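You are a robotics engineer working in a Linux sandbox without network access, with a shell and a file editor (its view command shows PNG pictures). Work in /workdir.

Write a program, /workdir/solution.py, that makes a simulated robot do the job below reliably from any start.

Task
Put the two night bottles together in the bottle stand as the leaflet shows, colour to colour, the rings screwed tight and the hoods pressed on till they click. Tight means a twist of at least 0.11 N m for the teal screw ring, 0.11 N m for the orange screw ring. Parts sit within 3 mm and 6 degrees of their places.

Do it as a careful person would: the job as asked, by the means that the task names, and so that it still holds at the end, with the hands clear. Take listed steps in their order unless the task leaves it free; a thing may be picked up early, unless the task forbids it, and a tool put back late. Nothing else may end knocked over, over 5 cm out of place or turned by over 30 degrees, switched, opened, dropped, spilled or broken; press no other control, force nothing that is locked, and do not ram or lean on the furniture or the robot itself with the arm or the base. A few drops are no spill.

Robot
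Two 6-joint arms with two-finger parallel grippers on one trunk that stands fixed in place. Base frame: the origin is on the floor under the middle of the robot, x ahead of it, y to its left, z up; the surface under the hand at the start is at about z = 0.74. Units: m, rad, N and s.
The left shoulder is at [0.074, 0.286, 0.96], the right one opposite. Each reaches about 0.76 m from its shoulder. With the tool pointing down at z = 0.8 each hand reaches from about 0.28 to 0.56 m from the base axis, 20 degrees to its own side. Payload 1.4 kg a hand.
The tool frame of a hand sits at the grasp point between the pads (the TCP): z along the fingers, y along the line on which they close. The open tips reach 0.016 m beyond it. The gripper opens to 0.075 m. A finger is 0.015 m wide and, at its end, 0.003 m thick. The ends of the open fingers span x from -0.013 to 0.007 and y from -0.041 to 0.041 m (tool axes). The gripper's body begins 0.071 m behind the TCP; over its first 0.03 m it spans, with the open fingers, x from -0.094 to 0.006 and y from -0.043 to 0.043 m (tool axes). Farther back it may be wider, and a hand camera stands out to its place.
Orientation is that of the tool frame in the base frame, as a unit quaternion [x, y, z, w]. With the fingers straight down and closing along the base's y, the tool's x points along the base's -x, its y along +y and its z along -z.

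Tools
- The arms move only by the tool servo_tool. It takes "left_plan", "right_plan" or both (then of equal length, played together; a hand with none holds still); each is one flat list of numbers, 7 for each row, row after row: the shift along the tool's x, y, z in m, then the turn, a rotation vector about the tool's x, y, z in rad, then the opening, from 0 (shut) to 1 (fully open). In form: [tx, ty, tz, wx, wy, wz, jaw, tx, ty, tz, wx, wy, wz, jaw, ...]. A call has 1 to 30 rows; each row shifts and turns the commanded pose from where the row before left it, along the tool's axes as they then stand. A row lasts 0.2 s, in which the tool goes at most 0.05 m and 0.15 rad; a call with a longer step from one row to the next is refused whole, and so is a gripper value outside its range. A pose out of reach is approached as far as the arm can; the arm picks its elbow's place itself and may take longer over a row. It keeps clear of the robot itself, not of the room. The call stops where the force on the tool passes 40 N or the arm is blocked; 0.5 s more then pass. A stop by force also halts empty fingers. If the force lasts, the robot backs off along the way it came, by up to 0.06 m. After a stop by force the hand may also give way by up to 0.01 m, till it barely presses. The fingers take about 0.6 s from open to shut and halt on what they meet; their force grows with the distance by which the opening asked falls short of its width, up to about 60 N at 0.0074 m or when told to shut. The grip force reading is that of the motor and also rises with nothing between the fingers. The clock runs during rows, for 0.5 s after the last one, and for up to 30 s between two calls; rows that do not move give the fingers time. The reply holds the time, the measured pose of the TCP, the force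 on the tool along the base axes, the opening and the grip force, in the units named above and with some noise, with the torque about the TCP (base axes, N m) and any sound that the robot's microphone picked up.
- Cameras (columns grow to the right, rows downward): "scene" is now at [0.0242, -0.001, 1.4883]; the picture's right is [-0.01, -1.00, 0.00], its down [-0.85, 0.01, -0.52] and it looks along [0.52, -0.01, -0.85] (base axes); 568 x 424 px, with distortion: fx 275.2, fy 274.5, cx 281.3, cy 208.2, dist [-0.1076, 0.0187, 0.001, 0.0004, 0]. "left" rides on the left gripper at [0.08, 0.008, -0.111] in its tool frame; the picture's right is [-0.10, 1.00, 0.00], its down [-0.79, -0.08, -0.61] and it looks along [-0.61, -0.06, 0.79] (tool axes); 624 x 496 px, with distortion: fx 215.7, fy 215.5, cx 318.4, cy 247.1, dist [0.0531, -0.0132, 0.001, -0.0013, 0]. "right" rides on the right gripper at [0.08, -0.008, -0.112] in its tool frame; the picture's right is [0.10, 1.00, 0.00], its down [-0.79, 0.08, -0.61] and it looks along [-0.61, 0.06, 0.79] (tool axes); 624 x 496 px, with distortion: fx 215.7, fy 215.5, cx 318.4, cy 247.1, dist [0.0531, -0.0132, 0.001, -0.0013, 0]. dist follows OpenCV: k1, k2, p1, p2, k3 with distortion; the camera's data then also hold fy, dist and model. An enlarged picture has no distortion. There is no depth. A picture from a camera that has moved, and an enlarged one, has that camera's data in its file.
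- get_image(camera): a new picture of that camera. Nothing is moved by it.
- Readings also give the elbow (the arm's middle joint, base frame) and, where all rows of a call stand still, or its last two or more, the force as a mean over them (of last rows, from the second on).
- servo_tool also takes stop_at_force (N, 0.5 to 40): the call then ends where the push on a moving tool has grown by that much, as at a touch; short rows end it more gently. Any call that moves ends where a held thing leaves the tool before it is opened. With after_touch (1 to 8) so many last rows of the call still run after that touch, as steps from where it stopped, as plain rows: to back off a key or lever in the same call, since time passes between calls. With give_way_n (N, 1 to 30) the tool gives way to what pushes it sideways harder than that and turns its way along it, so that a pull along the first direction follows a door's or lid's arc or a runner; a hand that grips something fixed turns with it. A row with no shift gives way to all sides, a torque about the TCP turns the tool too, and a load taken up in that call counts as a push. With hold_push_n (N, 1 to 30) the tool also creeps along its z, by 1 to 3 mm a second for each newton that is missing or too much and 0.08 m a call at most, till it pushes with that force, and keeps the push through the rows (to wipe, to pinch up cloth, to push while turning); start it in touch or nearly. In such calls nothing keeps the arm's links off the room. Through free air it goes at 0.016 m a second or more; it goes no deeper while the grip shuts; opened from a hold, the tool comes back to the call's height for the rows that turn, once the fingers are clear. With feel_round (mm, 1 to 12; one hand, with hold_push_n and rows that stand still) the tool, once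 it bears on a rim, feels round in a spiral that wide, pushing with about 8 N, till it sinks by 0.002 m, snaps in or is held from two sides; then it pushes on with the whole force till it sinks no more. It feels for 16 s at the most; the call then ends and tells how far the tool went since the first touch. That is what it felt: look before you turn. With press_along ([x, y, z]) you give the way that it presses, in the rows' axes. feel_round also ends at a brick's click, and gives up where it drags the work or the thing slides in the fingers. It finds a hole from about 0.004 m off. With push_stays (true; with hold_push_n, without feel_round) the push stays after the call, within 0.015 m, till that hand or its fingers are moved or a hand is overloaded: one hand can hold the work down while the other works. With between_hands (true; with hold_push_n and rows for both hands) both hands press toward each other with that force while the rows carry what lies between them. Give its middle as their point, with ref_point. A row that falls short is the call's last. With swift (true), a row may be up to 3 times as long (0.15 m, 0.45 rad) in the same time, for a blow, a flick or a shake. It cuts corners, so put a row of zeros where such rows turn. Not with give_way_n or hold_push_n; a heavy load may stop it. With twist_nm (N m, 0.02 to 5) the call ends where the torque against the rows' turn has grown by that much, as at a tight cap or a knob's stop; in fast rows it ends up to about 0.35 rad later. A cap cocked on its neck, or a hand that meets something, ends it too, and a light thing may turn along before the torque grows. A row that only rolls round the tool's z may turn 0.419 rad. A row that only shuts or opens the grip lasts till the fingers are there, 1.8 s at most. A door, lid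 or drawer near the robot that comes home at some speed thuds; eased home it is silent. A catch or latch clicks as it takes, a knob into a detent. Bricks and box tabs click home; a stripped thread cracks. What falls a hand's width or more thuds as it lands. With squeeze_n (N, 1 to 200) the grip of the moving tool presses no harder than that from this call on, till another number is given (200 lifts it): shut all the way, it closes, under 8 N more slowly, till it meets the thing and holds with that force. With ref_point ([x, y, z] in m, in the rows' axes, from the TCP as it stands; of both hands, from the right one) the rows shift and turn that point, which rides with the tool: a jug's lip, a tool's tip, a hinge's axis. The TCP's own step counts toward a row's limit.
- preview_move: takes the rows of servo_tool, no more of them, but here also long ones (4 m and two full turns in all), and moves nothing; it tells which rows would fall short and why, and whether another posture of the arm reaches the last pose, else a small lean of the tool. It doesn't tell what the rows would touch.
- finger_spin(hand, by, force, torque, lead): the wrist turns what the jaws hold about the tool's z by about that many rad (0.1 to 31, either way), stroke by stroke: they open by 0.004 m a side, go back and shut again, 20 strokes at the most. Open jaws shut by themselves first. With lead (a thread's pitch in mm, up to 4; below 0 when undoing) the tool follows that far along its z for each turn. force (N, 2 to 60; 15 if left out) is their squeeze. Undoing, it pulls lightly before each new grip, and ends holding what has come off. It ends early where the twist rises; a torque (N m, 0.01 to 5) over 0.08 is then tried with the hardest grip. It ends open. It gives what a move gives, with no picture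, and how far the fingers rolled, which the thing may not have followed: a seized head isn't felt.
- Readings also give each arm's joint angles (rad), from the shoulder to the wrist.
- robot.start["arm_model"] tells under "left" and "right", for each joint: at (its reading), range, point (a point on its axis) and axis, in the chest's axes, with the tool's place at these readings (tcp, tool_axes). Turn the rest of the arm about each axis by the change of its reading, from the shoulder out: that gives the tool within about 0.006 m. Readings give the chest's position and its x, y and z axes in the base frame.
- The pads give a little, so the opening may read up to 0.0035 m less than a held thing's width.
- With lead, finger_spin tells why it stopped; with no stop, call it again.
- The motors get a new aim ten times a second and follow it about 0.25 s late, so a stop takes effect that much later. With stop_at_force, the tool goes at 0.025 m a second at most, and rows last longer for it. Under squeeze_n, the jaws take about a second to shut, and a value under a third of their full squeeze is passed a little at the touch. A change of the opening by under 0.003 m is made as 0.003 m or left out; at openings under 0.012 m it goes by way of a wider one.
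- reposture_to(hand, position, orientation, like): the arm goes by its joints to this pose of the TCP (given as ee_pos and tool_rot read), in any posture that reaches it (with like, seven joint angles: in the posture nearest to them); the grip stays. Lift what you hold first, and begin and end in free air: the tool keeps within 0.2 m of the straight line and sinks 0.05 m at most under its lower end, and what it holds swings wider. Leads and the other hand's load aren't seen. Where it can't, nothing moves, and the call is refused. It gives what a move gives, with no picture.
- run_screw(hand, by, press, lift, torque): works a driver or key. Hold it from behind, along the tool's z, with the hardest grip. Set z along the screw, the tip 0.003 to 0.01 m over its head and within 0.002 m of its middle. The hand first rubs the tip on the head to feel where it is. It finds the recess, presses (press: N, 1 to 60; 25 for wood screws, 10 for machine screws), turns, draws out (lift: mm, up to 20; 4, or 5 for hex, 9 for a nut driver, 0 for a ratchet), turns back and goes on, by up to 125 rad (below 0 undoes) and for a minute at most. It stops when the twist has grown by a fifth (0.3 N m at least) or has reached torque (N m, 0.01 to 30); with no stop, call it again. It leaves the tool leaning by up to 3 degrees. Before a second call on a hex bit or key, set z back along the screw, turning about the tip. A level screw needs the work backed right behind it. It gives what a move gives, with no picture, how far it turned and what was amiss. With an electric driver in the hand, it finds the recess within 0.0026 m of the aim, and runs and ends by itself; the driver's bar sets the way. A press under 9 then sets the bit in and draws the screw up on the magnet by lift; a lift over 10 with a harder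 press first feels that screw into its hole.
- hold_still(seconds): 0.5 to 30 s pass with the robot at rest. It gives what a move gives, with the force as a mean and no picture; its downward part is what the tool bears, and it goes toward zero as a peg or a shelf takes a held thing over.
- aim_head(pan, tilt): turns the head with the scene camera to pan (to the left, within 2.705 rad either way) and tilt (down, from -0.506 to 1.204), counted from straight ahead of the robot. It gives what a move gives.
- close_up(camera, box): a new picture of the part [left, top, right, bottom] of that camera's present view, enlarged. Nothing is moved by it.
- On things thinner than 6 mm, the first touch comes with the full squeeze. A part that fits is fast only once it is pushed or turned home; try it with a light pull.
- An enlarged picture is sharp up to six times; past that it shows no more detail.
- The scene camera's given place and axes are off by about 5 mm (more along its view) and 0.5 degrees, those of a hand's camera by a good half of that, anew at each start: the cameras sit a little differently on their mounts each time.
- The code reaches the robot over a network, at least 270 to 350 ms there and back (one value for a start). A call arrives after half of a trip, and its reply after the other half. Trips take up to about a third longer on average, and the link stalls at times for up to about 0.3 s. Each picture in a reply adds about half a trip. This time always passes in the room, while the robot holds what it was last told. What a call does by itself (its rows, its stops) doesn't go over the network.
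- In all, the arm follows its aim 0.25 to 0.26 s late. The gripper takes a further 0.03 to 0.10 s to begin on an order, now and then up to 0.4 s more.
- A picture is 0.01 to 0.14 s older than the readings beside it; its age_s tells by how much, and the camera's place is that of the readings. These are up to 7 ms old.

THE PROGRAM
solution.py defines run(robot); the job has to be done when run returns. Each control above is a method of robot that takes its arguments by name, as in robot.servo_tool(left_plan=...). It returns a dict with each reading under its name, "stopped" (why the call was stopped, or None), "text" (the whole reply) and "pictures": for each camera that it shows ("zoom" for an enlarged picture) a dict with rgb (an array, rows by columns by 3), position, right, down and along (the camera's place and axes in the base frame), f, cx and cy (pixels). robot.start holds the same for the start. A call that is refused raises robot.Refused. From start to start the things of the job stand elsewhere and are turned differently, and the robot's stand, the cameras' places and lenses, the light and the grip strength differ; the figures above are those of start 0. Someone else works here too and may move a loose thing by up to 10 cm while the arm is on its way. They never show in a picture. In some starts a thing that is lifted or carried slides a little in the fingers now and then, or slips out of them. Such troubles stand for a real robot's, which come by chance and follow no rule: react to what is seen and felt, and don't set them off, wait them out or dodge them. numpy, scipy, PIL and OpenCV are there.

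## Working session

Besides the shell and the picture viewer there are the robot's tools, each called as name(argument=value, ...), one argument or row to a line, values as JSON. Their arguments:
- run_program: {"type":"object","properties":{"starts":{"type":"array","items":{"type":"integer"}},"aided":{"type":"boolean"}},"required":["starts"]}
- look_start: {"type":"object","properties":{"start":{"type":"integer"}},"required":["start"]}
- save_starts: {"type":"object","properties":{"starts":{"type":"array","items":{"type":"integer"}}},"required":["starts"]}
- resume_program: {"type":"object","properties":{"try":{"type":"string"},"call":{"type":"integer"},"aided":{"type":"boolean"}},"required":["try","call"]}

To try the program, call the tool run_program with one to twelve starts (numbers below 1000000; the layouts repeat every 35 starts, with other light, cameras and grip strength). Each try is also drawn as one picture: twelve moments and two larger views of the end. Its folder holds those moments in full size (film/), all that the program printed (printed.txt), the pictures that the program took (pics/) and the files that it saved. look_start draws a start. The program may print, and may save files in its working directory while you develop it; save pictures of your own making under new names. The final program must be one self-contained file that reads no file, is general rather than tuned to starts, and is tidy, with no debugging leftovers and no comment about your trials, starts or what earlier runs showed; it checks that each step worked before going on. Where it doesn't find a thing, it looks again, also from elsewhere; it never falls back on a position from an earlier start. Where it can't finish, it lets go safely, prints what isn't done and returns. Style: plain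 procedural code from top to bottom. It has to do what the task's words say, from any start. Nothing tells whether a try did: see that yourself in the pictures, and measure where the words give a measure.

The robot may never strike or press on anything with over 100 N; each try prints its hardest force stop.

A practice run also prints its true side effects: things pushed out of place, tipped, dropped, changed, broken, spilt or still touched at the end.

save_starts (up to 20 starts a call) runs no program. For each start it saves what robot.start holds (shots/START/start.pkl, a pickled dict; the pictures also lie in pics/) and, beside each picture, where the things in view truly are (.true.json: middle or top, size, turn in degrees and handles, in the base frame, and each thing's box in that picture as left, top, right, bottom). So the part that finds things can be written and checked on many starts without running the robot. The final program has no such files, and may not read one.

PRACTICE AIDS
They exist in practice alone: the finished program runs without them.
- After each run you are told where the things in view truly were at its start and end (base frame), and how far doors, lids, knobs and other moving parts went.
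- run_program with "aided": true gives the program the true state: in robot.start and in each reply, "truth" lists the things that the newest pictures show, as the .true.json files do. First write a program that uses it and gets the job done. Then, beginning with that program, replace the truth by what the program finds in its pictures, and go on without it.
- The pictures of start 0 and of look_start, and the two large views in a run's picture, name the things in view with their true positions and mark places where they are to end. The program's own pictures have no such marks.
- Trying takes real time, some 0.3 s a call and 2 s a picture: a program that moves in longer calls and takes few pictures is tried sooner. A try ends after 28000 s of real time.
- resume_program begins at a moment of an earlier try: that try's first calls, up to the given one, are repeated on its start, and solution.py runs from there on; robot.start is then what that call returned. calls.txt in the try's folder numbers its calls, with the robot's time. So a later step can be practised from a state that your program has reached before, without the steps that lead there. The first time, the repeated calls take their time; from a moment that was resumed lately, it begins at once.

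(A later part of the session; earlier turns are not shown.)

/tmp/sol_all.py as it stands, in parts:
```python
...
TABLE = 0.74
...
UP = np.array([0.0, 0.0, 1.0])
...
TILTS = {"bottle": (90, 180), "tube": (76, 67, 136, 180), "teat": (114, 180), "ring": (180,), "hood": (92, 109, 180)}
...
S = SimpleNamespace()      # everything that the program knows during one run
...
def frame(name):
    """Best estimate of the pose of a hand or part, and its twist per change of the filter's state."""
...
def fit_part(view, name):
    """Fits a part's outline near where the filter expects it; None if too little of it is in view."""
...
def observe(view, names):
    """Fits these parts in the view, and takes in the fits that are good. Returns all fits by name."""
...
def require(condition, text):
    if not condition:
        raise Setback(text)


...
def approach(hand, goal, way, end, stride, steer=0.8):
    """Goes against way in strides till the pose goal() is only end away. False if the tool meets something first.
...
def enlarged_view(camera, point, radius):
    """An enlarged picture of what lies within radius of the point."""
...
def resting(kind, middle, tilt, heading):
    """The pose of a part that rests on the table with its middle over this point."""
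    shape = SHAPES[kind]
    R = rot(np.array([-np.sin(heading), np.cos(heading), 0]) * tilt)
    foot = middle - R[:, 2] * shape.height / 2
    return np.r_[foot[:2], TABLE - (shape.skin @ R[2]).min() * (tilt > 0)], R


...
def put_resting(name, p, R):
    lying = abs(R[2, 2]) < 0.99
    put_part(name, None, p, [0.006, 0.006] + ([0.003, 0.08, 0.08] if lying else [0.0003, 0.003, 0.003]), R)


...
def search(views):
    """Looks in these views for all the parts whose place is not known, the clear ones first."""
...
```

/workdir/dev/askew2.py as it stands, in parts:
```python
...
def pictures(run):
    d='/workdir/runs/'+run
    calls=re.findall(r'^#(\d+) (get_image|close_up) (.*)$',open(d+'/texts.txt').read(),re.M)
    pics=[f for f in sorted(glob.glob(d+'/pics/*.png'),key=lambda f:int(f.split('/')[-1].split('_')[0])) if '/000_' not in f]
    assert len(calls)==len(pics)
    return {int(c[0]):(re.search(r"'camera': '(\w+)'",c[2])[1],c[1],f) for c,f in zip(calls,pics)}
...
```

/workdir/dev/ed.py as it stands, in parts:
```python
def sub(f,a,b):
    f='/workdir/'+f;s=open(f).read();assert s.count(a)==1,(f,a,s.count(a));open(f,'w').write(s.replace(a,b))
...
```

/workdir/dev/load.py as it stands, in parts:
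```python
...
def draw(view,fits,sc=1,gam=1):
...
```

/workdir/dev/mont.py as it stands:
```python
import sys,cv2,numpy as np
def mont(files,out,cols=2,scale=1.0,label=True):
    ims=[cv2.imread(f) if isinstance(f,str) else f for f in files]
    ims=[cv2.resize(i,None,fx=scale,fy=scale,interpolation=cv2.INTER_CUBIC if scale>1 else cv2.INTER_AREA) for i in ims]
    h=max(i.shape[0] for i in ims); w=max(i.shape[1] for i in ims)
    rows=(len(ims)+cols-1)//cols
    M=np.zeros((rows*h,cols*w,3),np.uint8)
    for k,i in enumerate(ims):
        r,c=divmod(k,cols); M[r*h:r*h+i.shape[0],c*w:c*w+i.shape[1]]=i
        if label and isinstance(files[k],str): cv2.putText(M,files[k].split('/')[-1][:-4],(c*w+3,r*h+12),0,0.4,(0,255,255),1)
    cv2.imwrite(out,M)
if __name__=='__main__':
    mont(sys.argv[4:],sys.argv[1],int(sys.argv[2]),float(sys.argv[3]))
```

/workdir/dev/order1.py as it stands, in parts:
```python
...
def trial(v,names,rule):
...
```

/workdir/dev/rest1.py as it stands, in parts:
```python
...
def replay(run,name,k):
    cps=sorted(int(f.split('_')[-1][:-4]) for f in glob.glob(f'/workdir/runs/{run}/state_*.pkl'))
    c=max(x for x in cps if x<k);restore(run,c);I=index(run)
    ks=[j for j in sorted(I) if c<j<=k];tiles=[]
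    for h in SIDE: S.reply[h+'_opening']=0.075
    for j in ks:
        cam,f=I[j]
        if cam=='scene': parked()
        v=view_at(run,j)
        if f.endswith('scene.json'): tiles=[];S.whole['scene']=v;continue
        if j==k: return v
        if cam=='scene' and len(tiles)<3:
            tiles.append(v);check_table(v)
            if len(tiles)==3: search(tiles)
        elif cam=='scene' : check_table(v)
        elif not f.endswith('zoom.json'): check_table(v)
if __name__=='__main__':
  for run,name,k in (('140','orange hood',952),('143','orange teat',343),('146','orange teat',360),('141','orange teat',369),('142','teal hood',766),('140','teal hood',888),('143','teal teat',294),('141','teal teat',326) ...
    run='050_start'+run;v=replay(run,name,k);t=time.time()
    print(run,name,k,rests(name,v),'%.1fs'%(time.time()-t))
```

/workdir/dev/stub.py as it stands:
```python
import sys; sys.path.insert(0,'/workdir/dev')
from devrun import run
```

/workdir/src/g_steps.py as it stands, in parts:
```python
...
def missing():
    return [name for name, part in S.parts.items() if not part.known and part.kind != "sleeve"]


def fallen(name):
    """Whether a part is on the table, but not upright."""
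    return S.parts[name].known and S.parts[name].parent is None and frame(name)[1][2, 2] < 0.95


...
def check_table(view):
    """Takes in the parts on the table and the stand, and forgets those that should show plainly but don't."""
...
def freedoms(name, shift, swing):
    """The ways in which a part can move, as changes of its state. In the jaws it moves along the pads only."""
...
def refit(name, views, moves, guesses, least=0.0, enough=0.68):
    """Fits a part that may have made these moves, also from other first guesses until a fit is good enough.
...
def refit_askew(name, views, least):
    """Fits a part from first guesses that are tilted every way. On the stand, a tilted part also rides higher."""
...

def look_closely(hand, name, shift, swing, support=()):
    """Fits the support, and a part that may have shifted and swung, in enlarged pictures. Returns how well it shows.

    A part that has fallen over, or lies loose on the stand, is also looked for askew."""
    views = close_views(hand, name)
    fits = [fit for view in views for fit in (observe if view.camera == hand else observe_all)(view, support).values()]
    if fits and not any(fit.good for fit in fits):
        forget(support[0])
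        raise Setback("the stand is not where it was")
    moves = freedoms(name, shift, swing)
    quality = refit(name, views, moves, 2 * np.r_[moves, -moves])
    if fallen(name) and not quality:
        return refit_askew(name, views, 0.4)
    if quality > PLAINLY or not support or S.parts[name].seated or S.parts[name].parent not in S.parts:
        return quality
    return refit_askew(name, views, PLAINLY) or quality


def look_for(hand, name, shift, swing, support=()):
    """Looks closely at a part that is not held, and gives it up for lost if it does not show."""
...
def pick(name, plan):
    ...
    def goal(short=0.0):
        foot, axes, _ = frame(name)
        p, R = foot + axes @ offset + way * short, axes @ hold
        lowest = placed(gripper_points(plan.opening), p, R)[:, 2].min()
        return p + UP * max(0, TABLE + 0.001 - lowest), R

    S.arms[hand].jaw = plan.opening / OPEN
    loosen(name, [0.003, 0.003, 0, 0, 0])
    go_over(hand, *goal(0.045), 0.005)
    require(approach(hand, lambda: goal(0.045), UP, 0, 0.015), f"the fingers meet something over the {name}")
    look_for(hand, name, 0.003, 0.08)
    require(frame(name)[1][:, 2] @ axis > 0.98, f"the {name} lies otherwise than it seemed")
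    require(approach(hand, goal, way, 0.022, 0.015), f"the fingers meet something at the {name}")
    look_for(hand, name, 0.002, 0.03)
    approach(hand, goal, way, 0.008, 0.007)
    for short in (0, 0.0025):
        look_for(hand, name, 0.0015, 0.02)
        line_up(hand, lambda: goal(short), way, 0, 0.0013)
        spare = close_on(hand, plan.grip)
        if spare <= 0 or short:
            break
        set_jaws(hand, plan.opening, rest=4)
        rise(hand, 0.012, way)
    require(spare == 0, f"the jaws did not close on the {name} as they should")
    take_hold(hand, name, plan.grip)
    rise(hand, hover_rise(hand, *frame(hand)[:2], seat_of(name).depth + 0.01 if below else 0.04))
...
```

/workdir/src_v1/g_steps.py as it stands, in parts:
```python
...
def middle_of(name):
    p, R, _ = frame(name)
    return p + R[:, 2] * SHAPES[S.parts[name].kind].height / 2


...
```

```bash
cd /workdir/runs; for s in 140 143 146; do grep -E "^#11 +found" 050_start$s/log.txt | cut -c1-130; echo; done; cat 04[0-6]_start*/log.txt 2>/dev/null | grep -E "^#(9|10|11|12|13) +found" | awk '{print $4, "tilt", $9}' | sort | uniq -c | sort -k2,2 -k4,4n | head -30
```

```text
#11   found teal socket [389.8, 82.2, 758.0] tilt 0 
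#11   found orange socket [360.6, -24.5, 758.0] tilt 0 
#11   found orange hood [563.1, -314.4, 767.0] tilt 0 true [572, -324, 767] t0 est-true [-8.9, 9.6, -0.0]
#11   found teal hood [668.8, 215.3, 767.0] tilt 0 true [676, 214, 767] t0 est-true [-7.2, 1.3, -0.0]
#11   found teal ring [364.1, 207.7, 748.5] tilt 0 true [363, 203, 748] t0 est-true [1.1, 4.7, 0.5]
#11   found orange ring [545.7, -401.7, 748.5] tilt 0 true [554, -413, 748] t0 est-true [-8.3, 11.3, 0.5]
#11   found teal tube [681.8, -350.6, 779.5] tilt 0 true [692, -360, 779] t0 est-true [-10.2, 9.4, 0.5]
#11   found orange tube [445.1, -311.0, 779.5] tilt 0 true [451, -321, 779] t0 est-true [-5.9, 10.0, 0.5]
#11   found teal teat [475.2, -200.0, 759.0] tilt 0 true [480, -208, 759] t0 est-true [-4.8, 8.0, -0.0]
#11   found orange teat [540.6, 188.8, 759.0] tilt 0 true [541, 184, 759] t0 est-true [-0.4, 4.8, -0.0]
#11   found orange bottle [601.8, -180.9, 790.0] tilt 0 true [607, -188, 790] t0 est-true [-5.2, 7.1, -0.0]
#11   found teal bottle [506.6, -82.1, 790.0] tilt 0 true [509, -89, 790] t0 est-true [-2.4, 6.9, 0.0]
#11   found teal sleeve [615.1, -77.4, 777.0] tilt 0 
#11   found orange sleeve [615.5, -10.6, 777.0] tilt 0 

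#11   found teal socket [325.4, -77.1, 758.0] tilt 0 
#11   found orange socket [428.2, -31.2, 758.0] tilt 0 
#11   found orange hood [575.4, -171.3, 767.0] tilt 0 true [579, -183, 767] t0 est-true [-3.6, 11.7, 0.0]
#11   found teal hood [552.0, 347.7, 767.0] tilt 0 true [560, 341, 767] t0 est-true [-8.0, 6.7, -0.0]
#11   found teal ring [336.3, 91.7, 748.5] tilt 0 true [337, 84, 748] t0 est-true [-0.7, 7.7, 0.5]
#11   found orange ring [406.8, -194.8, 748.5] tilt 0 true [405, -205, 748] t0 est-true [1.8, 10.2, 0.5]
#11   found teal tube [530.6, 234.5, 779.5] tilt 0 true [533, 225, 779] t0 est-true [-2.4, 9.5, 0.5]
#11   found orange tube [383.4, -236.8, 779.5] tilt 0 true [381, -246, 779] t0 est-true [2.4, 9.2, 0.5]
#11   found teal teat [496.2, -263.3, 759.0] tilt 0 true [494, -274, 759] t0 est-true [2.2, 10.7, 0.0]
#11   found teal bottle [508.1, 96.4, 790.0] tilt 0 true [509, 87, 790] t0 est-true [-0.9, 9.4, 0.0]
#11   found orange bottle [633.6, -256.8, 790.0] tilt 0 true [631, -269, 790] t0 est-true [2.6, 12.2, -0.0]
#11   found teal sleeve [620.4, -71.5, 777.0] tilt 0 
#11   found orange sleeve [620.3, -4.3, 777.0] tilt 0 
#11   found orange teat [626.3, 110.5, 759.0] tilt 0 true [628, 99, 759] t0 est-true [-1.7, 11.5, -0.0]

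#11   found teal socket [339.2, -117.5, 758.0] tilt 0 
#11   found orange socket [331.8, -5.7, 758.0] tilt 0 
#11   found orange hood [623.6, -249.1, 767.0] tilt 0 true [619, -248, 767] t0 est-true [4.6, -1.1, -0.0]
#11   found teal hood [275.3, 265.8, 767.0] tilt 0 true [268, 271, 767] t0 est-true [7.3, -5.2, 0.0]
#11   found teal ring [553.6, 329.7, 748.5] tilt 0 true [544, 332, 748] t0 est-true [9.6, -2.3, 0.5]
#11   found teal tube [485.9, 67.1, 779.5] tilt 0 true [478, 69, 779] t0 est-true [7.9, -1.9, 0.5]
#11   found orange tube [390.5, -260.0, 779.5] tilt 0 true [384, -259, 779] t0 est-true [6.5, -1.0, 0.5]
#11   found teal teat [603.6, -345.2, 759.0] tilt 0 true [596, -344, 759] t0 est-true [7.6, -1.2, 0.0]
#11   found orange teat [415.4, 166.0, 759.0] tilt 0 true [407, 168, 759] t0 est-true [8.4, -2.0, 0.0]
#11   found orange bottle [475.9, -181.1, 790.0] tilt 0 true [468, -180, 790] t0 est-true [7.9, -1.1, -0.0]
#11   found teal bottle [499.3, 239.7, 790.0] tilt 0 true [491, 241, 790] t0 est-true [8.3, -1.3, -0.0]
#11   found teal sleeve [579.2, -33.8, 777.0] tilt 0 
#11   found orange sleeve [579.4, 33.5, 777.0] tilt 0 
#11   found orange ring [453.3, -285.7, 748.5] tilt 0 true [445, -286, 748] t0 est-true [8.3, 0.3, 0.5]

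     16 bottle tilt 0
     16 hood tilt 0
     16 ring tilt 0
     16 sleeve tilt 0
     16 socket tilt 0
     16 teat tilt 0
     14 tube tilt 0
      1 tube tilt 75
      1 tube tilt 76
```

```bash
cd /workdir/dev; python - <<'E'
from ed import *
f='src/g_steps.py'
sub(f,'''    search(tiles)
    for name in filter(fallen, S.parts):
        view = enlarged_view("scene", middle_of(name), 0.07)
        refit_askew(name, [view], 0.45)
        check_table(view)
''','''    lost = missing()
    search(tiles)
    for name in lost:
        if fallen(name) or (S.parts[name].known and S.parts[name].attempts > 1):
            view = enlarged_view("scene", middle_of(name), 0.07)
            find_rest(name, [view])
            check_table(view)
''')
sub(f,'''def look_closely(hand, name, shift, swing, support=()):
    """Fits the support, and a part that may have shifted and swung, in enlarged pictures. Returns how well it shows.

    A part that has fallen over, or lies loose on the stand, is also looked for askew."""
''','''def find_rest(name, views):
    """Tries a part on the table in every pose that it can rest in, and takes one that suits the pictures clearly
    better than the present one. Returns how well the part then shows."""
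    part, middle, before = S.parts[name], middle_of(name), (S.x, S.P)

    def quality():
        return np.mean([fit.quality for fit in (fit_part(view, name) for view in views) if fit] or [0])

    trials = [(max(quality() + 0.15, 0.42), *before, part.R)]
    for tilt in np.radians((0, *TILTS[part.kind])):
        for heading in np.radians(np.arange(0, 360 if np.sin(tilt) > 0.1 else 1, 15)):
            S.x, S.P = before[0].copy(), before[1].copy()
            put_resting(name, *resting(part.kind, middle, tilt, heading))
            for view in views:
                observe(view, [name])
            trials.append((quality(), S.x, S.P, part.R))
    _, S.x, S.P, part.R = max(trials, key=lambda trial: trial[0])
    return refit_askew(name, views, 0.4) if fallen(name) else refit(name, views, freedoms(name, 0.002, 0.01), [])


def look_closely(hand, name, shift, swing, support=()):
    """Fits the support, and a part that may have shifted and swung, in enlarged pictures. Returns how well it shows.

    A part that shows badly may rest otherwise on the table than it seemed, or lie askew on the stand."""
''')
sub(f,'''    if fallen(name) and not quality:
        return refit_askew(name, views, 0.4)
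''','''    if S.parts[name].parent is None and quality < 0.45:
        return find_rest(name, views)
''')
sub(f,'''        return p + UP * max(0, TABLE + 0.001 - lowest), R

''','''        return p + UP * max(0, TABLE + 0.001 - lowest), R

    def look(shift, swing):
        look_for(hand, name, shift, swing)
        require(frame(name)[1][:, 2] @ axis > 0.98, f"the {name} lies otherwise than it seemed")

''')
sub(f,'''    look_for(hand, name, 0.003, 0.08)
    require(frame(name)[1][:, 2] @ axis > 0.98, f"the {name} lies otherwise than it seemed")
    require(approach(hand, goal, way, 0.022, 0.015), f"the fingers meet something at the {name}")
    look_for(hand, name, 0.002, 0.03)
''','''    look(0.003, 0.08)
    require(approach(hand, goal, way, 0.022, 0.015), f"the fingers meet something at the {name}")
    look(0.002, 0.03)
''')
sub(f,'''        look_for(hand, name, 0.0015, 0.02)
''','''        look(0.0015, 0.02)
''')
E
cat > rest3.py <<'E'
from rest1 import *
ims=[]
for run,name,k in (('140','orange hood',952),('143','orange teat',343),('146','orange teat',360),('141','orange teat',369),('142','teal hood',766),('141','teal teat',326)):
    run='050_start'+run;v=replay(run,name,k);t=time.time()
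    q=find_rest(name,[v]);f=fit_part(v,name);ims.append(draw(v,{name:f}))
    print(run,name,k,q,np.degrees(np.arccos(frame(name)[1][2,2])),'%.1fs'%(time.time()-t))
mont(ims,'/tmp/m.png',3,0.8)
E
python rest3.py
```

```text
050_start140 orange hood 952 0.7358512393477253 178.28813920259293 12.0s
050_start143 orange teat 343 0.7532413351611187 115.9343365949642 6.6s
050_start146 orange teat 360 0.6991616595578272 114.8206556346844 6.9s
050_start141 orange teat 369 0.739382536468179 115.81646539086599 7.0s
050_start142 teal hood 766 0.8341771983001313 179.73620127052413 11.8s
050_start141 teal teat 326 0.528922480672756 0.017347319844995886 4.1s
```

View /tmp/m.png

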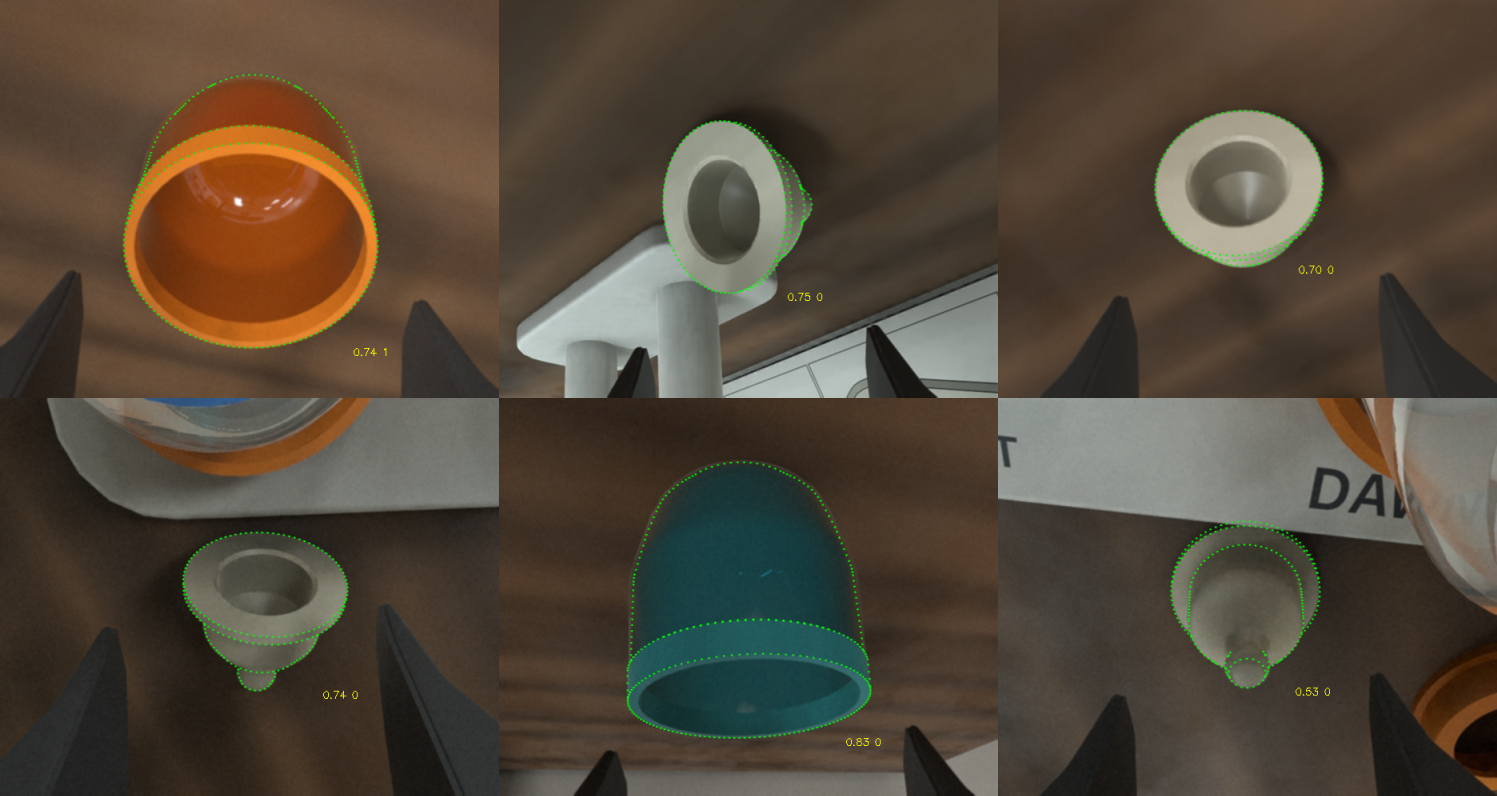

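```bash
cd /workdir; cp dev/stub.py solution.py; cat dev/INJECT
```

```text
teat2 hood2
```

run_program(
  starts=[140,143,148,149,150,151,152,153],
  aided=true,
)

```text
start 140: the program ran to its end; ended at 1692 s after 734 calls; force stops 0; side effects: none; picture: runs/051_start140/film.png
truly, at the start (base frame, m): bottle stand middle [0.371, 0.025, 0.758], turned -105.0 degrees; teal wide bottle middle [0.509, -0.089, 0.79], turned 102.0 degrees; vent tube middle [0.451, -0.321, 0.779], turned 59.0 degrees; wide teat middle [0.541, 0.184, 0.759], turned -144.0 degrees; orange wide bottle middle [0.607, -0.188, 0.79], turned -50.0 degrees; vent tube middle [0.692, -0.36, 0.779], turned -168.0 degrees; wide teat middle [0.48, -0.208, 0.759], turned -129.0 degrees; teal screw ring middle [0.363, 0.203, 0.748], turned 88.0 degrees; teal bottle hood middle [0.676, 0.214, 0.767], turned 79.0 degrees; orange screw ring middle [0.554, -0.413, 0.748], turned -81.0 degrees; orange bottle hood middle [0.572, -0.324, 0.767], turned 85.0 degrees
truly, at the end (base frame, m): bottle stand middle [0.371, 0.025, 0.758], turned -105.0 degrees; teal wide bottle middle [0.392, 0.077, 0.802], turned 123.0 degrees; vent tube middle [0.361, -0.032, 0.825], turned 99.0 degrees; wide teat middle [0.451, 0.126, 0.765], turned 171.0 degrees; orange wide bottle middle [0.362, -0.03, 0.802], turned -20.0 degrees; vent tube middle [0.392, 0.076, 0.825], turned -117.0 degrees; wide teat middle [0.359, -0.229, 0.752], turned 2.0 degrees; teal screw ring middle [0.363, 0.203, 0.748], turned 88.0 degrees; teal bottle hood middle [0.676, 0.214, 0.767], turned 79.0 degrees; orange screw ring middle [0.554, -0.413, 0.748], turned -81.0 degrees; orange bottle hood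 middle [0.572, -0.324, 0.767], turned 85.0 degrees
#258 practice drop of the teal teat
#273 the teal teat is not where it should be
#312 practice drop of the orange teat
#327 the orange teat is not on its tube
#336 the teal teat can't be reached
#431 the orange teat can't be reached
#482 the orange teat can't be reached
#533 the orange teat can't be reached
#583 the orange teat can't be reached
#633 the orange teat can't be reached
#683 the orange teat can't be reached
#734 Not done: teal teat, orange teat, teal ring, orange ring, teal hood, orange hood

start 143: the program ran to its end; ended at 2068 s after 890 calls; force stops 0; side effects: none; picture: runs/051_start143/film.png
truly, at the start (base frame, m): bottle stand middle [0.38, -0.068, 0.758], turned 23.0 degrees; teal wide bottle middle [0.509, 0.087, 0.79], turned 64.0 degrees; vent tube middle [0.533, 0.225, 0.779], turned -131.0 degrees; wide teat middle [0.628, 0.099, 0.759], turned -141.0 degrees; orange wide bottle middle [0.631, -0.269, 0.79], turned -49.0 degrees; vent tube middle [0.381, -0.246, 0.779], turned -131.0 degrees; wide teat middle [0.494, -0.274, 0.759], turned -19.0 degrees; teal screw ring middle [0.337, 0.084, 0.748], turned 128.0 degrees; teal bottle hood middle [0.56, 0.341, 0.767], turned 74.0 degrees; orange screw ring middle [0.405, -0.205, 0.748], turned 90.0 degrees; orange bottle hood middle [0.579, -0.183, 0.767], turned -178.0 degrees; tube holder middle [0.62, -0.05, 0.777], turned -90.0 degrees
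truly, at the end (base frame, m): bottle stand middle [0.38, -0.068, 0.758], turned 23.0 degrees; teal wide bottle middle [0.327, -0.084, 0.802], turned 4.0 degrees; vent tube middle [0.429, -0.039, 0.825], turned -173.0 degrees; orange wide bottle middle [0.429, -0.039, 0.802], turned -16.0 degrees; vent tube middle [0.327, -0.084, 0.825], turned -118.0 degrees; wide teat middle [0.429, -0.039, 0.873], turned -154.0 degrees; teal screw ring middle [0.327, -0.084, 0.852], turned 6.0 degrees; teal bottle hood middle [0.327, -0.084, 0.874], turned -165.0 degrees; orange screw ring middle [0.429, -0.039, 0.852], turned 112.0 degrees; orange bottle hood middle [0.429, -0.039, 0.874], turned 70.0 degrees
#242 practice drop of the teal teat
#274 practice drop of the orange teat
#289 the orange teat is not on its tube
#309 the teal teat is not where it should be
#710 practice drop of the teal hood
#745 practice drop of the orange hood
#760 the orange hood is not where it should be
#890 Both bottles are put together.

start 148: the program ran to its end; ended at 2247 s after 982 calls; force stops 0; side effects: none; picture: runs/051_start148/film.png
truly, at the start (base frame, m): bottle stand middle [0.386, -0.058, 0.758], turned 68.0 degrees; teal wide bottle middle [0.547, 0.116, 0.79], turned 60.0 degrees; vent tube middle [0.451, 0.212, 0.779], turned -146.0 degrees; wide teat middle [0.533, 0.405, 0.759], turned 95.0 degrees; orange wide bottle middle [0.638, -0.264, 0.79], turned 96.0 degrees; vent tube middle [0.533, -0.042, 0.779], turned -116.0 degrees; wide teat middle [0.4, -0.374, 0.759], turned -103.0 degrees; teal screw ring middle [0.352, 0.173, 0.748], turned 26.0 degrees; teal bottle hood middle [0.546, 0.247, 0.767], turned -144.0 degrees; orange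 screw ring middle [0.331, -0.266, 0.748], turned 143.0 degrees; orange bottle hood middle [0.449, -0.231, 0.767], turned -89.0 degrees; tube holder middle [0.575, -0.006, 0.777], turned -94.0 degrees
truly, at the end (base frame, m): bottle stand middle [0.387, -0.057, 0.758], turned 67.0 degrees; teal wide bottle middle [0.36, -0.106, 0.802], turned 4.0 degrees; vent tube middle [0.402, -0.005, 0.825], turned 169.0 degrees; wide teat middle [0.361, -0.105, 0.873], turned -53.0 degrees; orange wide bottle middle [0.402, -0.004, 0.802], turned 121.0 degrees; vent tube middle [0.361, -0.106, 0.825], turned -126.0 degrees; teal screw ring middle [0.36, -0.106, 0.852], turned -107.0 degrees; teal bottle hood middle [0.36, -0.106, 0.874], turned 115.0 degrees; orange screw ring middle [0.402, -0.004, 0.852], turned -41.0 degrees; orange bottle hood middle [0.402, -0.004, 0.874], turned 156.0 degrees
#259 practice drop of the teal teat
#295 practice drop of the orange teat
#707 practice drop of the teal hood
#740 practice drop of the orange hood
#752 no longer in the same place: orange hood
#982 Both bottles are put together.

start 149: the program ran to its end; ended at 1811 s after 838 calls; force stops 0; side effects: none; picture: runs/051_start149/film.png
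truly, at the start (base frame, m): bottle stand middle [0.387, 0.049, 0.758], turned 8.0 degrees; teal wide bottle middle [0.534, 0.19, 0.79], turned -98.0 degrees; vent tube middle [0.259, 0.257, 0.775], turned -53.0 degrees; wide teat middle [0.57, 0.315, 0.759], turned 0.0 degrees; orange wide bottle middle [0.619, -0.114, 0.79], turned -83.0 degrees; vent tube middle [0.36, -0.093, 0.779], turned 154.0 degrees; wide teat middle [0.331, -0.191, 0.759], turned 8.0 degrees; teal screw ring middle [0.323, 0.315, 0.748], turned 40.0 degrees; teal bottle hood middle [0.308, 0.217, 0.767], turned -100.0 degrees; orange screw ring middle [0.527, -0.075, 0.748], turned 21.0 degrees; orange bottle hood middle [0.602, -0.228, 0.767], turned -123.0 degrees; tube holder middle [0.57, 0.05, 0.777], turned -90.0 degrees
truly, at the end (base frame, m): bottle stand middle [0.387, 0.049, 0.758], turned 8.0 degrees; teal wide bottle middle [0.331, 0.049, 0.802], turned -148.0 degrees; vent tube middle [0.442, 0.064, 0.825], turned -112.0 degrees; wide teat middle [0.442, 0.064, 0.873], turned -64.0 degrees; orange wide bottle middle [0.442, 0.065, 0.802], turned -81.0 degrees; vent tube middle [0.332, 0.049, 0.825], turned 150.0 degrees; teal screw ring middle [0.331, 0.049, 0.852], turned -106.0 degrees; teal bottle hood middle [0.331, 0.049, 0.874], turned -119.0 degrees; orange screw ring middle [0.442, 0.065, 0.852], turned -78.0 degrees; orange bottle hood middle [0.442, 0.065, 0.874], turned -94.0 degrees
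#14 no longer in the same place: teal bottle
#295 practice drop of the teal teat
#332 practice drop of the orange teat
#682 practice drop of the teal hood
#716 practice drop of the orange hood
#838 Both bottles are put together.

start 150: the program ran to its end; ended at 878 s after 374 calls; force stops 0; side effects: none; picture: runs/051_start150/film.png
truly, at the start (base frame, m): bottle stand middle [0.329, 0.048, 0.758], turned 174.0 degrees; teal wide bottle middle [0.518, 0.193, 0.79], turned 55.0 degrees; vent tube middle [0.386, -0.124, 0.779], turned 174.0 degrees; wide teat middle [0.612, 0.348, 0.759], turned 131.0 degrees; orange wide bottle middle [0.569, -0.112, 0.79], turned -149.0 degrees; vent tube middle [0.626, -0.202, 0.779], turned 175.0 degrees; wide teat middle [0.712, -0.2, 0.759], turned -147.0 degrees; teal screw ring middle [0.301, 0.201, 0.748], turned 6.0 degrees; teal bottle hood middle [0.524, 0.276, 0.767], turned 176.0 degrees; orange screw ring middle [0.469, -0.205, 0.748], turned 165.0 degrees; orange bottle hood middle [0.45, -0.304, 0.767], turned 176.0 degrees; tube holder middle [0.57, 0.05, 0.777], turned -90.0 degrees
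truly, at the end (base frame, m): bottle stand middle [0.329, 0.048, 0.758], turned 174.0 degrees; teal wide bottle middle [0.383, 0.037, 0.802], turned 26.0 degrees; vent tube middle [0.273, 0.04, 0.828], turned -155.0 degrees; wide teat middle [0.612, 0.348, 0.759], turned 131.0 degrees; orange wide bottle middle [0.274, 0.048, 0.802], turned -99.0 degrees; vent tube middle [0.383, 0.037, 0.825], turned -145.0 degrees; wide teat middle [0.712, -0.2, 0.759], turned -147.0 degrees; teal screw ring middle [0.301, 0.201, 0.748], turned 6.0 degrees; teal bottle hood middle [0.524, 0.276, 0.767], turned 176.0 degrees; orange screw ring middle [0.469, -0.205, 0.748], turned 165.0 degrees; orange bottle hood middle [0.45, -0.304, 0.767], turned 176.0 degrees
#218 the orange tube sits askew
#243 the orange tube is not where it should be
#259 the orange tube is not where it should be
#275 the orange tube is not where it should be
#291 the orange tube is not where it should be
#307 the orange tube is not where it should be
#323 the orange tube is not where it should be
#337 no longer in the same place: orange tube
#354 the orange tube is not where it should be
#371 the orange tube is not where it should be
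#374 Not done: orange tube, teal teat, orange teat, teal ring, orange ring, teal hood, orange hood

start 151: the program ran to its end; ended at 1726 s after 817 calls; force stops 0; side effects: none; picture: runs/051_start151/film.png
truly, at the start (base frame, m): bottle stand middle [0.39, 0.107, 0.758], turned 9.0 degrees; teal wide bottle middle [0.388, 0.384, 0.79], turned -164.0 degrees; vent tube middle [0.616, 0.033, 0.759], turned -100.0 degrees; wide teat middle [0.441, -0.111, 0.759], turned 10.0 degrees; orange wide bottle middle [0.593, -0.118, 0.79], turned -90.0 degrees; vent tube middle [0.628, 0.135, 0.779], turned 180.0 degrees; wide teat middle [0.553, -0.241, 0.759], turned -82.0 degrees; teal screw ring middle [0.619, 0.29, 0.748], turned 40.0 degrees; teal bottle hood middle [0.518, 0.429, 0.767], turned 111.0 degrees; orange screw ring middle [0.343, -0.13, 0.748], turned -71.0 degrees; orange bottle hood middle [0.586, -0.323, 0.767], turned 70.0 degrees; tube holder middle [0.577, 0.041, 0.777], turned -94.0 degrees
truly, at the end (base frame, m): bottle stand middle [0.391, 0.107, 0.758], turned 9.0 degrees; teal wide bottle middle [0.336, 0.106, 0.802], turned 123.0 degrees; vent tube middle [0.336, 0.106, 0.825], turned -154.0 degrees; wide teat middle [0.446, 0.123, 0.873], turned 13.0 degrees; orange wide bottle middle [0.446, 0.123, 0.802], turned -76.0 degrees; vent tube middle [0.446, 0.123, 0.825], turned 164.0 degrees; wide teat middle [0.335, 0.107, 0.873], turned -17.0 degrees; teal screw ring middle [0.336, 0.106, 0.852], turned 6.0 degrees; teal bottle hood middle [0.183, 0.192, 0.768], turned -93.0 degrees; orange screw ring middle [0.446, 0.123, 0.852], turned -141.0 degrees; orange bottle hood middle [0.446, 0.123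, 0.874], turned -87.0 degrees
#243 practice drop of the teal teat
#275 practice drop of the orange teat
#384 the teal ring is not where it should be
#647 practice drop of the teal hood
#688 practice drop of the orange hood
#706 the teal hood is not where it should be
#770 the teal hood can't be reached
#779 the teal hood can't be reached
#785 the teal hood can't be reached
#791 the teal hood can't be reached
#797 the teal hood can't be reached
#803 the teal hood can't be reached
#809 the teal hood can't be reached
#815 the teal hood can't be reached
#817 Not done: teal hood, orange hood

start 152: the program ran to its end; ended at 2025 s after 893 calls; force stops 0; side effects: none; picture: runs/051_start152/film.png
truly, at the start (base frame, m): bottle stand middle [0.416, 0.015, 0.758], turned 2.0 degrees; teal wide bottle middle [0.588, 0.132, 0.79], turned 143.0 degrees; vent tube middle [0.584, 0.221, 0.779], turned -40.0 degrees; wide teat middle [0.416, 0.13, 0.759], turned 36.0 degrees; orange wide bottle middle [0.501, -0.351, 0.79], turned 28.0 degrees; vent tube middle [0.472, -0.183, 0.779], turned -54.0 degrees; wide teat middle [0.551, -0.14, 0.759], turned 147.0 degrees; teal screw ring middle [0.756, 0.288, 0.748], turned 154.0 degrees; teal bottle hood middle [0.328, 0.261, 0.767], turned 176.0 degrees; orange screw ring middle [0.669, -0.299, 0.748], turned 2.0 degrees; orange bottle hood middle [0.382, -0.104, 0.767], turned -78.0 degrees
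truly, at the end (base frame, m): bottle stand middle [0.416, 0.015, 0.758], turned 2.0 degrees; teal wide bottle middle [0.361, 0.02, 0.802], turned 102.0 degrees; vent tube middle [0.473, 0.023, 0.825], turned -68.0 degrees; wide teat middle [0.361, 0.02, 0.873], turned -12.0 degrees; orange wide bottle middle [0.473, 0.023, 0.802], turned 68.0 degrees; vent tube middle [0.36, 0.02, 0.825], turned -38.0 degrees; teal screw ring middle [0.361, 0.02, 0.852], turned 1.0 degrees; teal bottle hood middle [0.361, 0.02, 0.874], turned -45.0 degrees; orange screw ring middle [0.473, 0.023, 0.852], turned -46.0 degrees; orange bottle hood middle [0.473, 0.023, 0.874], turned -39.0 degrees
#250 practice drop of the teal teat
#282 practice drop of the orange teat
#658 practice drop of the teal hood
#695 practice drop of the orange hood
#710 the orange hood is not where it should be
#728 the teal hood lies otherwise than it seemed
#893 Both bottles are put together.

start 153: the program ran to its end; ended at 2199 s after 998 calls; force stops 0; side effects: none; picture: runs/051_start153/film.png
truly, at the start (base frame, m): bottle stand middle [0.398, -0.116, 0.758], turned 180.0 degrees; teal wide bottle middle [0.395, 0.076, 0.79], turned -65.0 degrees; vent tube middle [0.614, -0.154, 0.779], turned -119.0 degrees; wide teat middle [0.443, 0.192, 0.759], turned -134.0 degrees; orange wide bottle middle [0.591, -0.26, 0.79], turned 173.0 degrees; vent tube middle [0.489, -0.027, 0.779], turned 180.0 degrees; wide teat middle [0.407, -0.021, 0.759], turned -47.0 degrees; teal screw ring middle [0.44, 0.334, 0.748], turned -95.0 degrees; teal bottle hood middle [0.604, 0.298, 0.767], turned -166.0 degrees; orange screw ring middle [0.583, -0.421, 0.748], turned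 -19.0 degrees; orange bottle hood middle [0.492, -0.224, 0.767], turned -55.0 degrees; tube holder middle [0.57, -0.05, 0.777], turned -90.0 degrees
truly, at the end (base frame, m): bottle stand middle [0.398, -0.116, 0.758], turned 179.0 degrees; teal wide bottle middle [0.454, -0.122, 0.802], turned -108.0 degrees; vent tube middle [0.454, -0.123, 0.825], turned -136.0 degrees; orange wide bottle middle [0.343, -0.122, 0.802], turned -153.0 degrees; vent tube middle [0.342, -0.122, 0.825], turned 167.0 degrees; wide teat middle [0.454, -0.123, 0.873], turned 171.0 degrees; teal screw ring middle [0.454, -0.122, 0.852], turned 111.0 degrees; teal bottle hood middle [0.454, -0.122, 0.874], turned 54.0 degrees; orange screw ring middle [0.343, -0.122, 0.852], turned -85.0 degrees; orange bottle hood middle [0.343, -0.122, 0.874], turned 64.0 degrees
#69 no longer in the same place: orange bottle
#251 practice drop of the teal teat
#266 the teal teat is not on its tube
#299 practice drop of the orange teat
#756 practice drop of the teal hood
#794 practice drop of the orange hood
#809 the orange hood is not where it should be
#826 the teal hood lies otherwise than it seemed
#998 Both bottles are put together.
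```

```bash
cd /workdir; cp dev/solution_v7.py solution.py; awk '{n=substr($1,2)+0; if(n>=165 && n<=262) print}' runs/051_start150/log.txt | grep -v " rise\|unload" | cut -c1-250
```

```text
#166   appr 0 True miss [2.6, -0.3, 0.4] rot 0.6 F [-0.7, -1.3, 1.7] T [0.0, 0.05, 0.0] o 0.0208/13.2
#168  look 0.9171083856092657 teal tube tsoc:0.88/3 tbot:0.64/2 ttub:0.92/2 | tsoc:0.92/4 tbot:0.52/2 ttub:0.44/1! x [50.9, 0.6, 73.0] [0.4, 1.2] true [382, 36, 826] t1 est-true [6.3, 8.9, -1.6]
#169   jaws 35.4 F [-1.6, -1.8, 1.1] T [-0.02, 0.04, 0.02] o 0.0358/0.0
#172  look 0.7707863398766492 teal tube tsoc:0.87/1 tbot:0.64/1 ttub:0.77/0 | tsoc:0.93/3 tbot:0.56/5 ttub:0.67/1 x [-0.7, 0.1, 32.4] [0.3, 0.1] true [383, 37, 825] t0 est-true [5.7, 9.0, -0.9]
#172 CHECKPOINT next orange tube t 340.9 cpu 28
#172 pick orange tube right tube lean 10 az 30 cost 0.6 open 56.0
#173  travel left [250.0, 500.0, 1000.0] miss [-1.4, -0.3, 0.2] F [-2.8, -2.3, -2.2] T [-0.03, -0.05, -0.04] o 0.075/0.1
#174  travel right [390.8, -112.6, 879.7] miss [-3.6, -0.6, -3.8] F [-3.7, -2.5, -0.5] T [0.03, -0.04, 0.02] o 0.056/0.0
#175  check right otub:0.76/3 ohoo:0.68/2 orin:0.77/2 tbot:0.77/2 obot:0.81/1 tsoc:0.68/0 osoc:0.82/2 tsle:0.84/0 osle:0.84/0 trin:0.71/0 ttea:0.92/0 thoo:0.50/0 ttub:0.72/3 missing []
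#176   appr 0 True miss [3.8, -0.8, 1.8] rot 0.8 F [1.8, 1.0, 0.2] T [0.01, 0.08, -0.01] o 0.056/0.0
#177  look 0.6354504234367098 orange tube otub:0.64/0 x  [0.2, -0.2] true [386, -124, 779] t0 est-true [6.5, 11.2, 0.2]
#179   appr 22.0 True miss [-0.6, -0.5, 3.1] rot 0.3 F [-1.3, -0.2, 1.6] T [0.07, 0.04, 0.02] o 0.056/0.0
#180  look 0.7003662883066091 orange tube otub:0.70/0 x  [0.2, -0.2] true [386, -124, 779] t0 est-true [6.5, 11.2, 0.1]
#183   appr 8.0 True miss [-0.3, 0.2, 1.1] rot 0.3 F [-2.5, -1.0, 0.9] T [0.02, -0.01, -0.03] o 0.056/0.1
#184  look 0.6806318690276663 orange tube otub:0.68/0 x  [0.2, -0.2] true [386, -124, 779] t0 est-true [6.5, 11.2, 0.0]
#186   appr 0 True miss [0.1, 0.2, -0.4] rot 0.3 F [-0.9, -0.8, 1.6] T [-0.02, 0.03, -0.05] o 0.056/0.1
#187   jaws 0 F [-0.1, 0.1, 0.2] T [-0.04, 0.02, -0.05] o 0.0212/15.4
#188 seat orange tube cost 0.4
#189  travel right [279.6, 56.3, 955.9] miss [0.1, -0.1, 0.5] F [3.4, 5.3, 1.2] T [-0.06, 0.05, 0.02] o 0.0212/15.6
#190  check right obot:0.81/0 tbot:0.85/2 osoc:0.67/4 tsoc:0.63/3 trin:0.74/0 tsle:0.62/2 osle:0.67/1 ttub:0.70/0 missing []
#191  travel left [281.4, 385.2, 940.0] miss [2.2, -1.7, -0.8] F [1.1, 1.8, 1.0] T [0.02, 0.05, 0.02] o 0.075/0.0
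#192  check left trin:0.57/1 thoo:0.61/0 otea:0.85/10 obot:0.87/1 osoc:0.74/0 tbot:0.82/0 tsoc:0.87/0 osle:0.70/0 tsle:0.64/0 ohoo:0.21/0! ttea:0.83/7 ttub:0.81/1 missing []
#192  watch True
#194  look 0.5228494480614715 orange tube osoc:0.87/1 obot:0.61/4 | osoc:0.92/6 obot:0.80/3 otub:0.52/2 x [15.1, 0.3, 87.8] [0.0, 0.0] true [275, 46, 905] t2 est-true [6.2, 9.6, -3.5]
#197   appr 70.5 True miss [-0.0, -0.2, 0.5] rot 0.4 F [3.5, 5.7, 1.1] T [-0.04, 0.03, -0.01] o 0.0212/14.8
#204   appr 20.0 True miss [0.2, 0.8, 1.7] rot 0.2 F [-1.7, -2.4, 0.2] T [0.0, 0.04, -0.03] o 0.0212/15.2
#206  look 0.6172131978118587 orange tube osoc:0.87/2 obot:0.51/5 | osoc:0.92/1 obot:0.67/4 otub:0.62/1 x [11.1, 0.4, 91.1] [0.2, -2.1] true [274, 45, 846] t1 est-true [8.7, 13.0, -6.6]
#209   appr 9.0 True miss [-0.0, -0.3, -0.4] rot 0.2 F [-1.5, -2.3, -0.1] T [0.02, -0.06, -0.02] o 0.0212/15.2
#212   appr 0 True miss [0.5, 1.8, -0.2] rot 0.6 F [-0.3, -0.2, 1.6] T [-0.06, 0.01, -0.01] o 0.0212/15.7
#214  look 0.588368640428599 orange tube osoc:0.86/4 obot:0.50/5 otub:0.53/0 | osoc:0.93/1 obot:0.65/3 otub:0.59/0 x [10.9, 0.5, 91.4] [0.3, -2.1] true [272, 42, 831] t4 est-true [9.0, 12.6, -6.7]
#215   jaws 35.4 F [0.8, 2.2, 0.8] T [-0.06, 0.0, 0.0] o 0.0352/0.1
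#218  look 0.7350584940982781 orange tube osoc:0.87/1 obot:0.51/3 otub:0.74/0 | osoc:0.89/4 obot:0.78/1 otub:0.44/3! x [-1.3, -16.5, 35.7] [-12.4, 1.2] true [273, 40, 828] t13 est-true [7.8, 8.6, -1.6]
#218 PRINT the orange tube sits askew
#220 CHECKPOINT next orange tube t 436.2 cpu 37
#221  travel left [250.0, 500.0, 1000.0] miss [-1.7, -1.4, 0.1] F [-2.8, -2.6, -1.8] T [-0.03, -0.09, -0.01] o 0.075/0.1
#222  travel right [250.0, -500.0, 1000.0] miss [1.3, -2.2, 2.5] F [2.8, -2.4, 1.4] T [-0.07, -0.02, -0.01] o 0.0352/0.1
#226  check scene otub:0.84/0 obot:0.72/0 osoc:0.70/4 tbot:0.90/1 tsoc:0.66/0 trin:0.76/0 tsle:0.82/2 osle:0.88/2 thoo:0.67/1 otea:0.82/0 ttub:0.75/0 missing []
#226  check scene otub:0.82/0 obot:0.64/2 osoc:0.70/2 tbot:0.85/1 tsoc:0.70/0 trin:0.77/0 orin:0.76/0 ohoo:0.79/1 tsle:0.80/3 osle:0.86/1 thoo:0.66/1 otea:0.87/0 ttea:0.83/0 ttub:0.71/0 missing []
#226  check scene osoc:0.74/0 tbot:0.86/1 tsoc:0.62/0 orin:0.74/0 ohoo:0.82/0 tsle:0.65/0 ttea:0.88/0 missing []
#226  search scene missing []
#227  travel left [281.8, 58.9, 934.7] miss [1.3, -4.4, -2.2] F [0.3, -0.3, 1.6] T [0.06, 0.0, -0.04] o 0.075/0.2
#228  check left otub:0.75/3 obot:0.60/1 osoc:0.69/1 tbot:0.96/1 trin:0.80/0 tsoc:0.71/0 osle:0.80/4 tsle:0.94/0 orin:0.60/1 ohoo:0.74/2 ttub:0.76/0 missing []
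#229  travel right [222.6, -276.0, 940.0] miss [1.1, -0.7, 1.3] F [1.4, -1.0, 0.6] T [-0.04, 0.04, -0.02] o 0.075/0.1
#230  check right ohoo:0.69/5 orin:0.65/8 otub:0.58/2 obot:0.89/9 osoc:0.78/2 tbot:0.96/0 tsoc:0.93/0 ttea:0.82/0 tsle:0.78/0 osle:0.83/0 ttub:0.72/0 missing []
#230  watch True
#232  look 0.7949615897233727 orange tube osoc:0.86/11 obot:0.56/3 otub:0.79/0 | osoc:0.87/5 obot:0.63/5 otub:0.58/0 x [-2.3, -16.5, 35.8] [-12.8, 1.9] true [273, 40, 828] t13 est-true [6.2, 9.0, -1.5]
#232 pick orange tube left tube lean 10 az 40 cost 0.6 open 56.0
#233  travel right [250.0, -500.0, 1000.0] miss [-0.8, -2.2, -0.8] F [-2.7, 2.6, -2.5] T [0.01, -0.04, 0.04] o 0.075/0.1
#234  travel left [275.8, 64.3, 925.2] miss [1.2, -1.4, -0.4] F [2.8, -3.0, 0.6] T [0.01, 0.05, -0.07] o 0.056/0.1
#235  check left otub:0.64/1 obot:0.55/9 osoc:0.33/2! tbot:0.83/14 tsoc:0.61/3 trin:0.61/2 orin:0.61/17 ohoo:0.59/6 ttea:0.83/3 missing []
#236   appr 0 True miss [-0.4, -0.6, 0.0] rot 0.4 F [3.4, -2.1, 0.7] T [-0.01, 0.08, -0.02] o 0.056/0.1
#237  look 0.49999645154678446 orange tube otub:0.50/4 x [-1.4, -19.9, 35.5] [-13.2, 1.6] true [273, 40, 828] t13 est-true [6.5, 6.0, -1.8]
#239   appr 22.0 True miss [0.2, 0.5, 0.3] rot 0.4 F [-0.0, 0.4, 1.8] T [0.0, 0.03, -0.05] o 0.056/0.1
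#240  look 0.49653818030750124 orange tube otub:0.50/1 x [-1.0, -19.3, 35.5] [-12.6, 1.2] true [273, 40, 828] t13 est-true [6.6, 6.2, -1.7]
#242   appr 8.0 True miss [1.5, 0.3, 0.0] rot 0.2 F [0.5, 0.5, 1.8] T [-0.01, 0.07, -0.05] o 0.056/0.1
#243  look 0.0 orange tube otub:0.43/2! x [-1.0, -19.3, 35.5] [-12.6, 1.2] true [273, 40, 828] t13 est-true [6.6, 6.2, -1.7]
#243 PRINT the orange tube is not where it should be
#245 CHECKPOINT next orange tube t 496.9 cpu 47
#246  travel left [250.0, 500.0, 1000.0] miss [-1.9, -2.3, 0.2] F [-0.9, -0.6, -2.2] T [0.06, -0.02, 0.05] o 0.056/0.0
#250  check scene obot:0.67/1 osoc:0.69/2 tbot:0.86/1 tsoc:0.66/0 trin:0.78/0 tsle:0.83/1 osle:0.89/2 thoo:0.66/0 otea:0.82/0 ttub:0.70/0 missing ['orange tube']
#250  check scene obot:0.72/1 osoc:0.70/2 tbot:0.85/1 tsoc:0.67/0 trin:0.78/0 orin:0.78/0 ohoo:0.78/0 tsle:0.79/4 osle:0.86/1 thoo:0.66/0 otea:0.85/0 ttea:0.82/0 ttub:0.72/0 missing ['orange tube']
#250  check scene osoc:0.77/0 tbot:0.87/1 tsoc:0.60/0 orin:0.72/0 ohoo:0.81/0 tsle:0.65/0 ttea:0.89/0 missing ['orange tube']
#250  search scene missing ['orange tube']
#251  travel left [330.0, 420.0, 970.0] miss [2.0, -1.8, 0.4] F [1.9, 1.1, 0.4] T [0.01, 0.04, 0.07] o 0.056/0.0
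#252  search left missing ['orange tube']
#253  travel left [400.0, 200.0, 970.0] miss [3.8, 0.5, -2.1] F [-3.9, 1.2, -1.1] T [0.01, 0.03, -0.03] o 0.056/0.1
#254   found orange tube [272.4, 7.2, 779.5] tilt 0 true [273, 40, 828] t13 est-true [-0.6, -32.8, -48.5]
#254  search left missing []
#255  travel left [250.0, 500.0, 1000.0] miss [-2.8, -1.3, -1.6] F [2.9, 2.6, 1.4] T [0.02, -0.02, 0.03] o 0.056/0.1
#255 pick orange tube left tube lean 0 az 280 cost 0.6 open 56.0
#256  travel left [272.5, 6.5, 878.8] miss [0.8, -0.3, -4.1] F [-0.3, 0.5, 1.3] T [0.02, 0.03, -0.03] o 0.056/0.1
#257  check left tbot:0.81/0 osoc:0.77/0 tsoc:0.65/2 tsle:0.84/1 ttea:0.79/1 ttub:0.73/1 obot:0.78/2 missing []
#258   appr 0 True miss [-1.0, -1.4, 2.5] rot 0.4 F [1.3, -1.7, 0.6] T [-0.01, 0.09, -0.04] o 0.056/0.0
#259  look 0.0 orange tube otub:0.10/12! x  [0.0, -0.0] true [273, 40, 828] t13 est-true [-0.6, -32.8, -48.5]
#259 PRINT the orange tube is not where it should be
#261 CHECKPOINT next orange tube t 546.0 cpu 64
#262  travel left [250.0, 500.0, 1000.0] miss [3.6, 0.2, -2.8] F [-2.5, -2.9, -2.1] T [0.02, 0.07, 0.05] o 0.056/0.0
```

```bash
cd /workdir/runs/051_start150; python ../../dev/mont.py /tmp/m.png 4 0.75 o193.jpg o194.jpg o205.jpg o206.jpg o213.jpg o214.jpg o217.jpg o218.jpg o237.jpg o240.jpg o243.jpg o254.jpg; ls o19* o20* o21*
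```

```text
o190.jpg
o192.jpg
o193.jpg
o194.jpg
o205.jpg
o206.jpg
o213.jpg
o214.jpg
o217.jpg
o218.jpg
```

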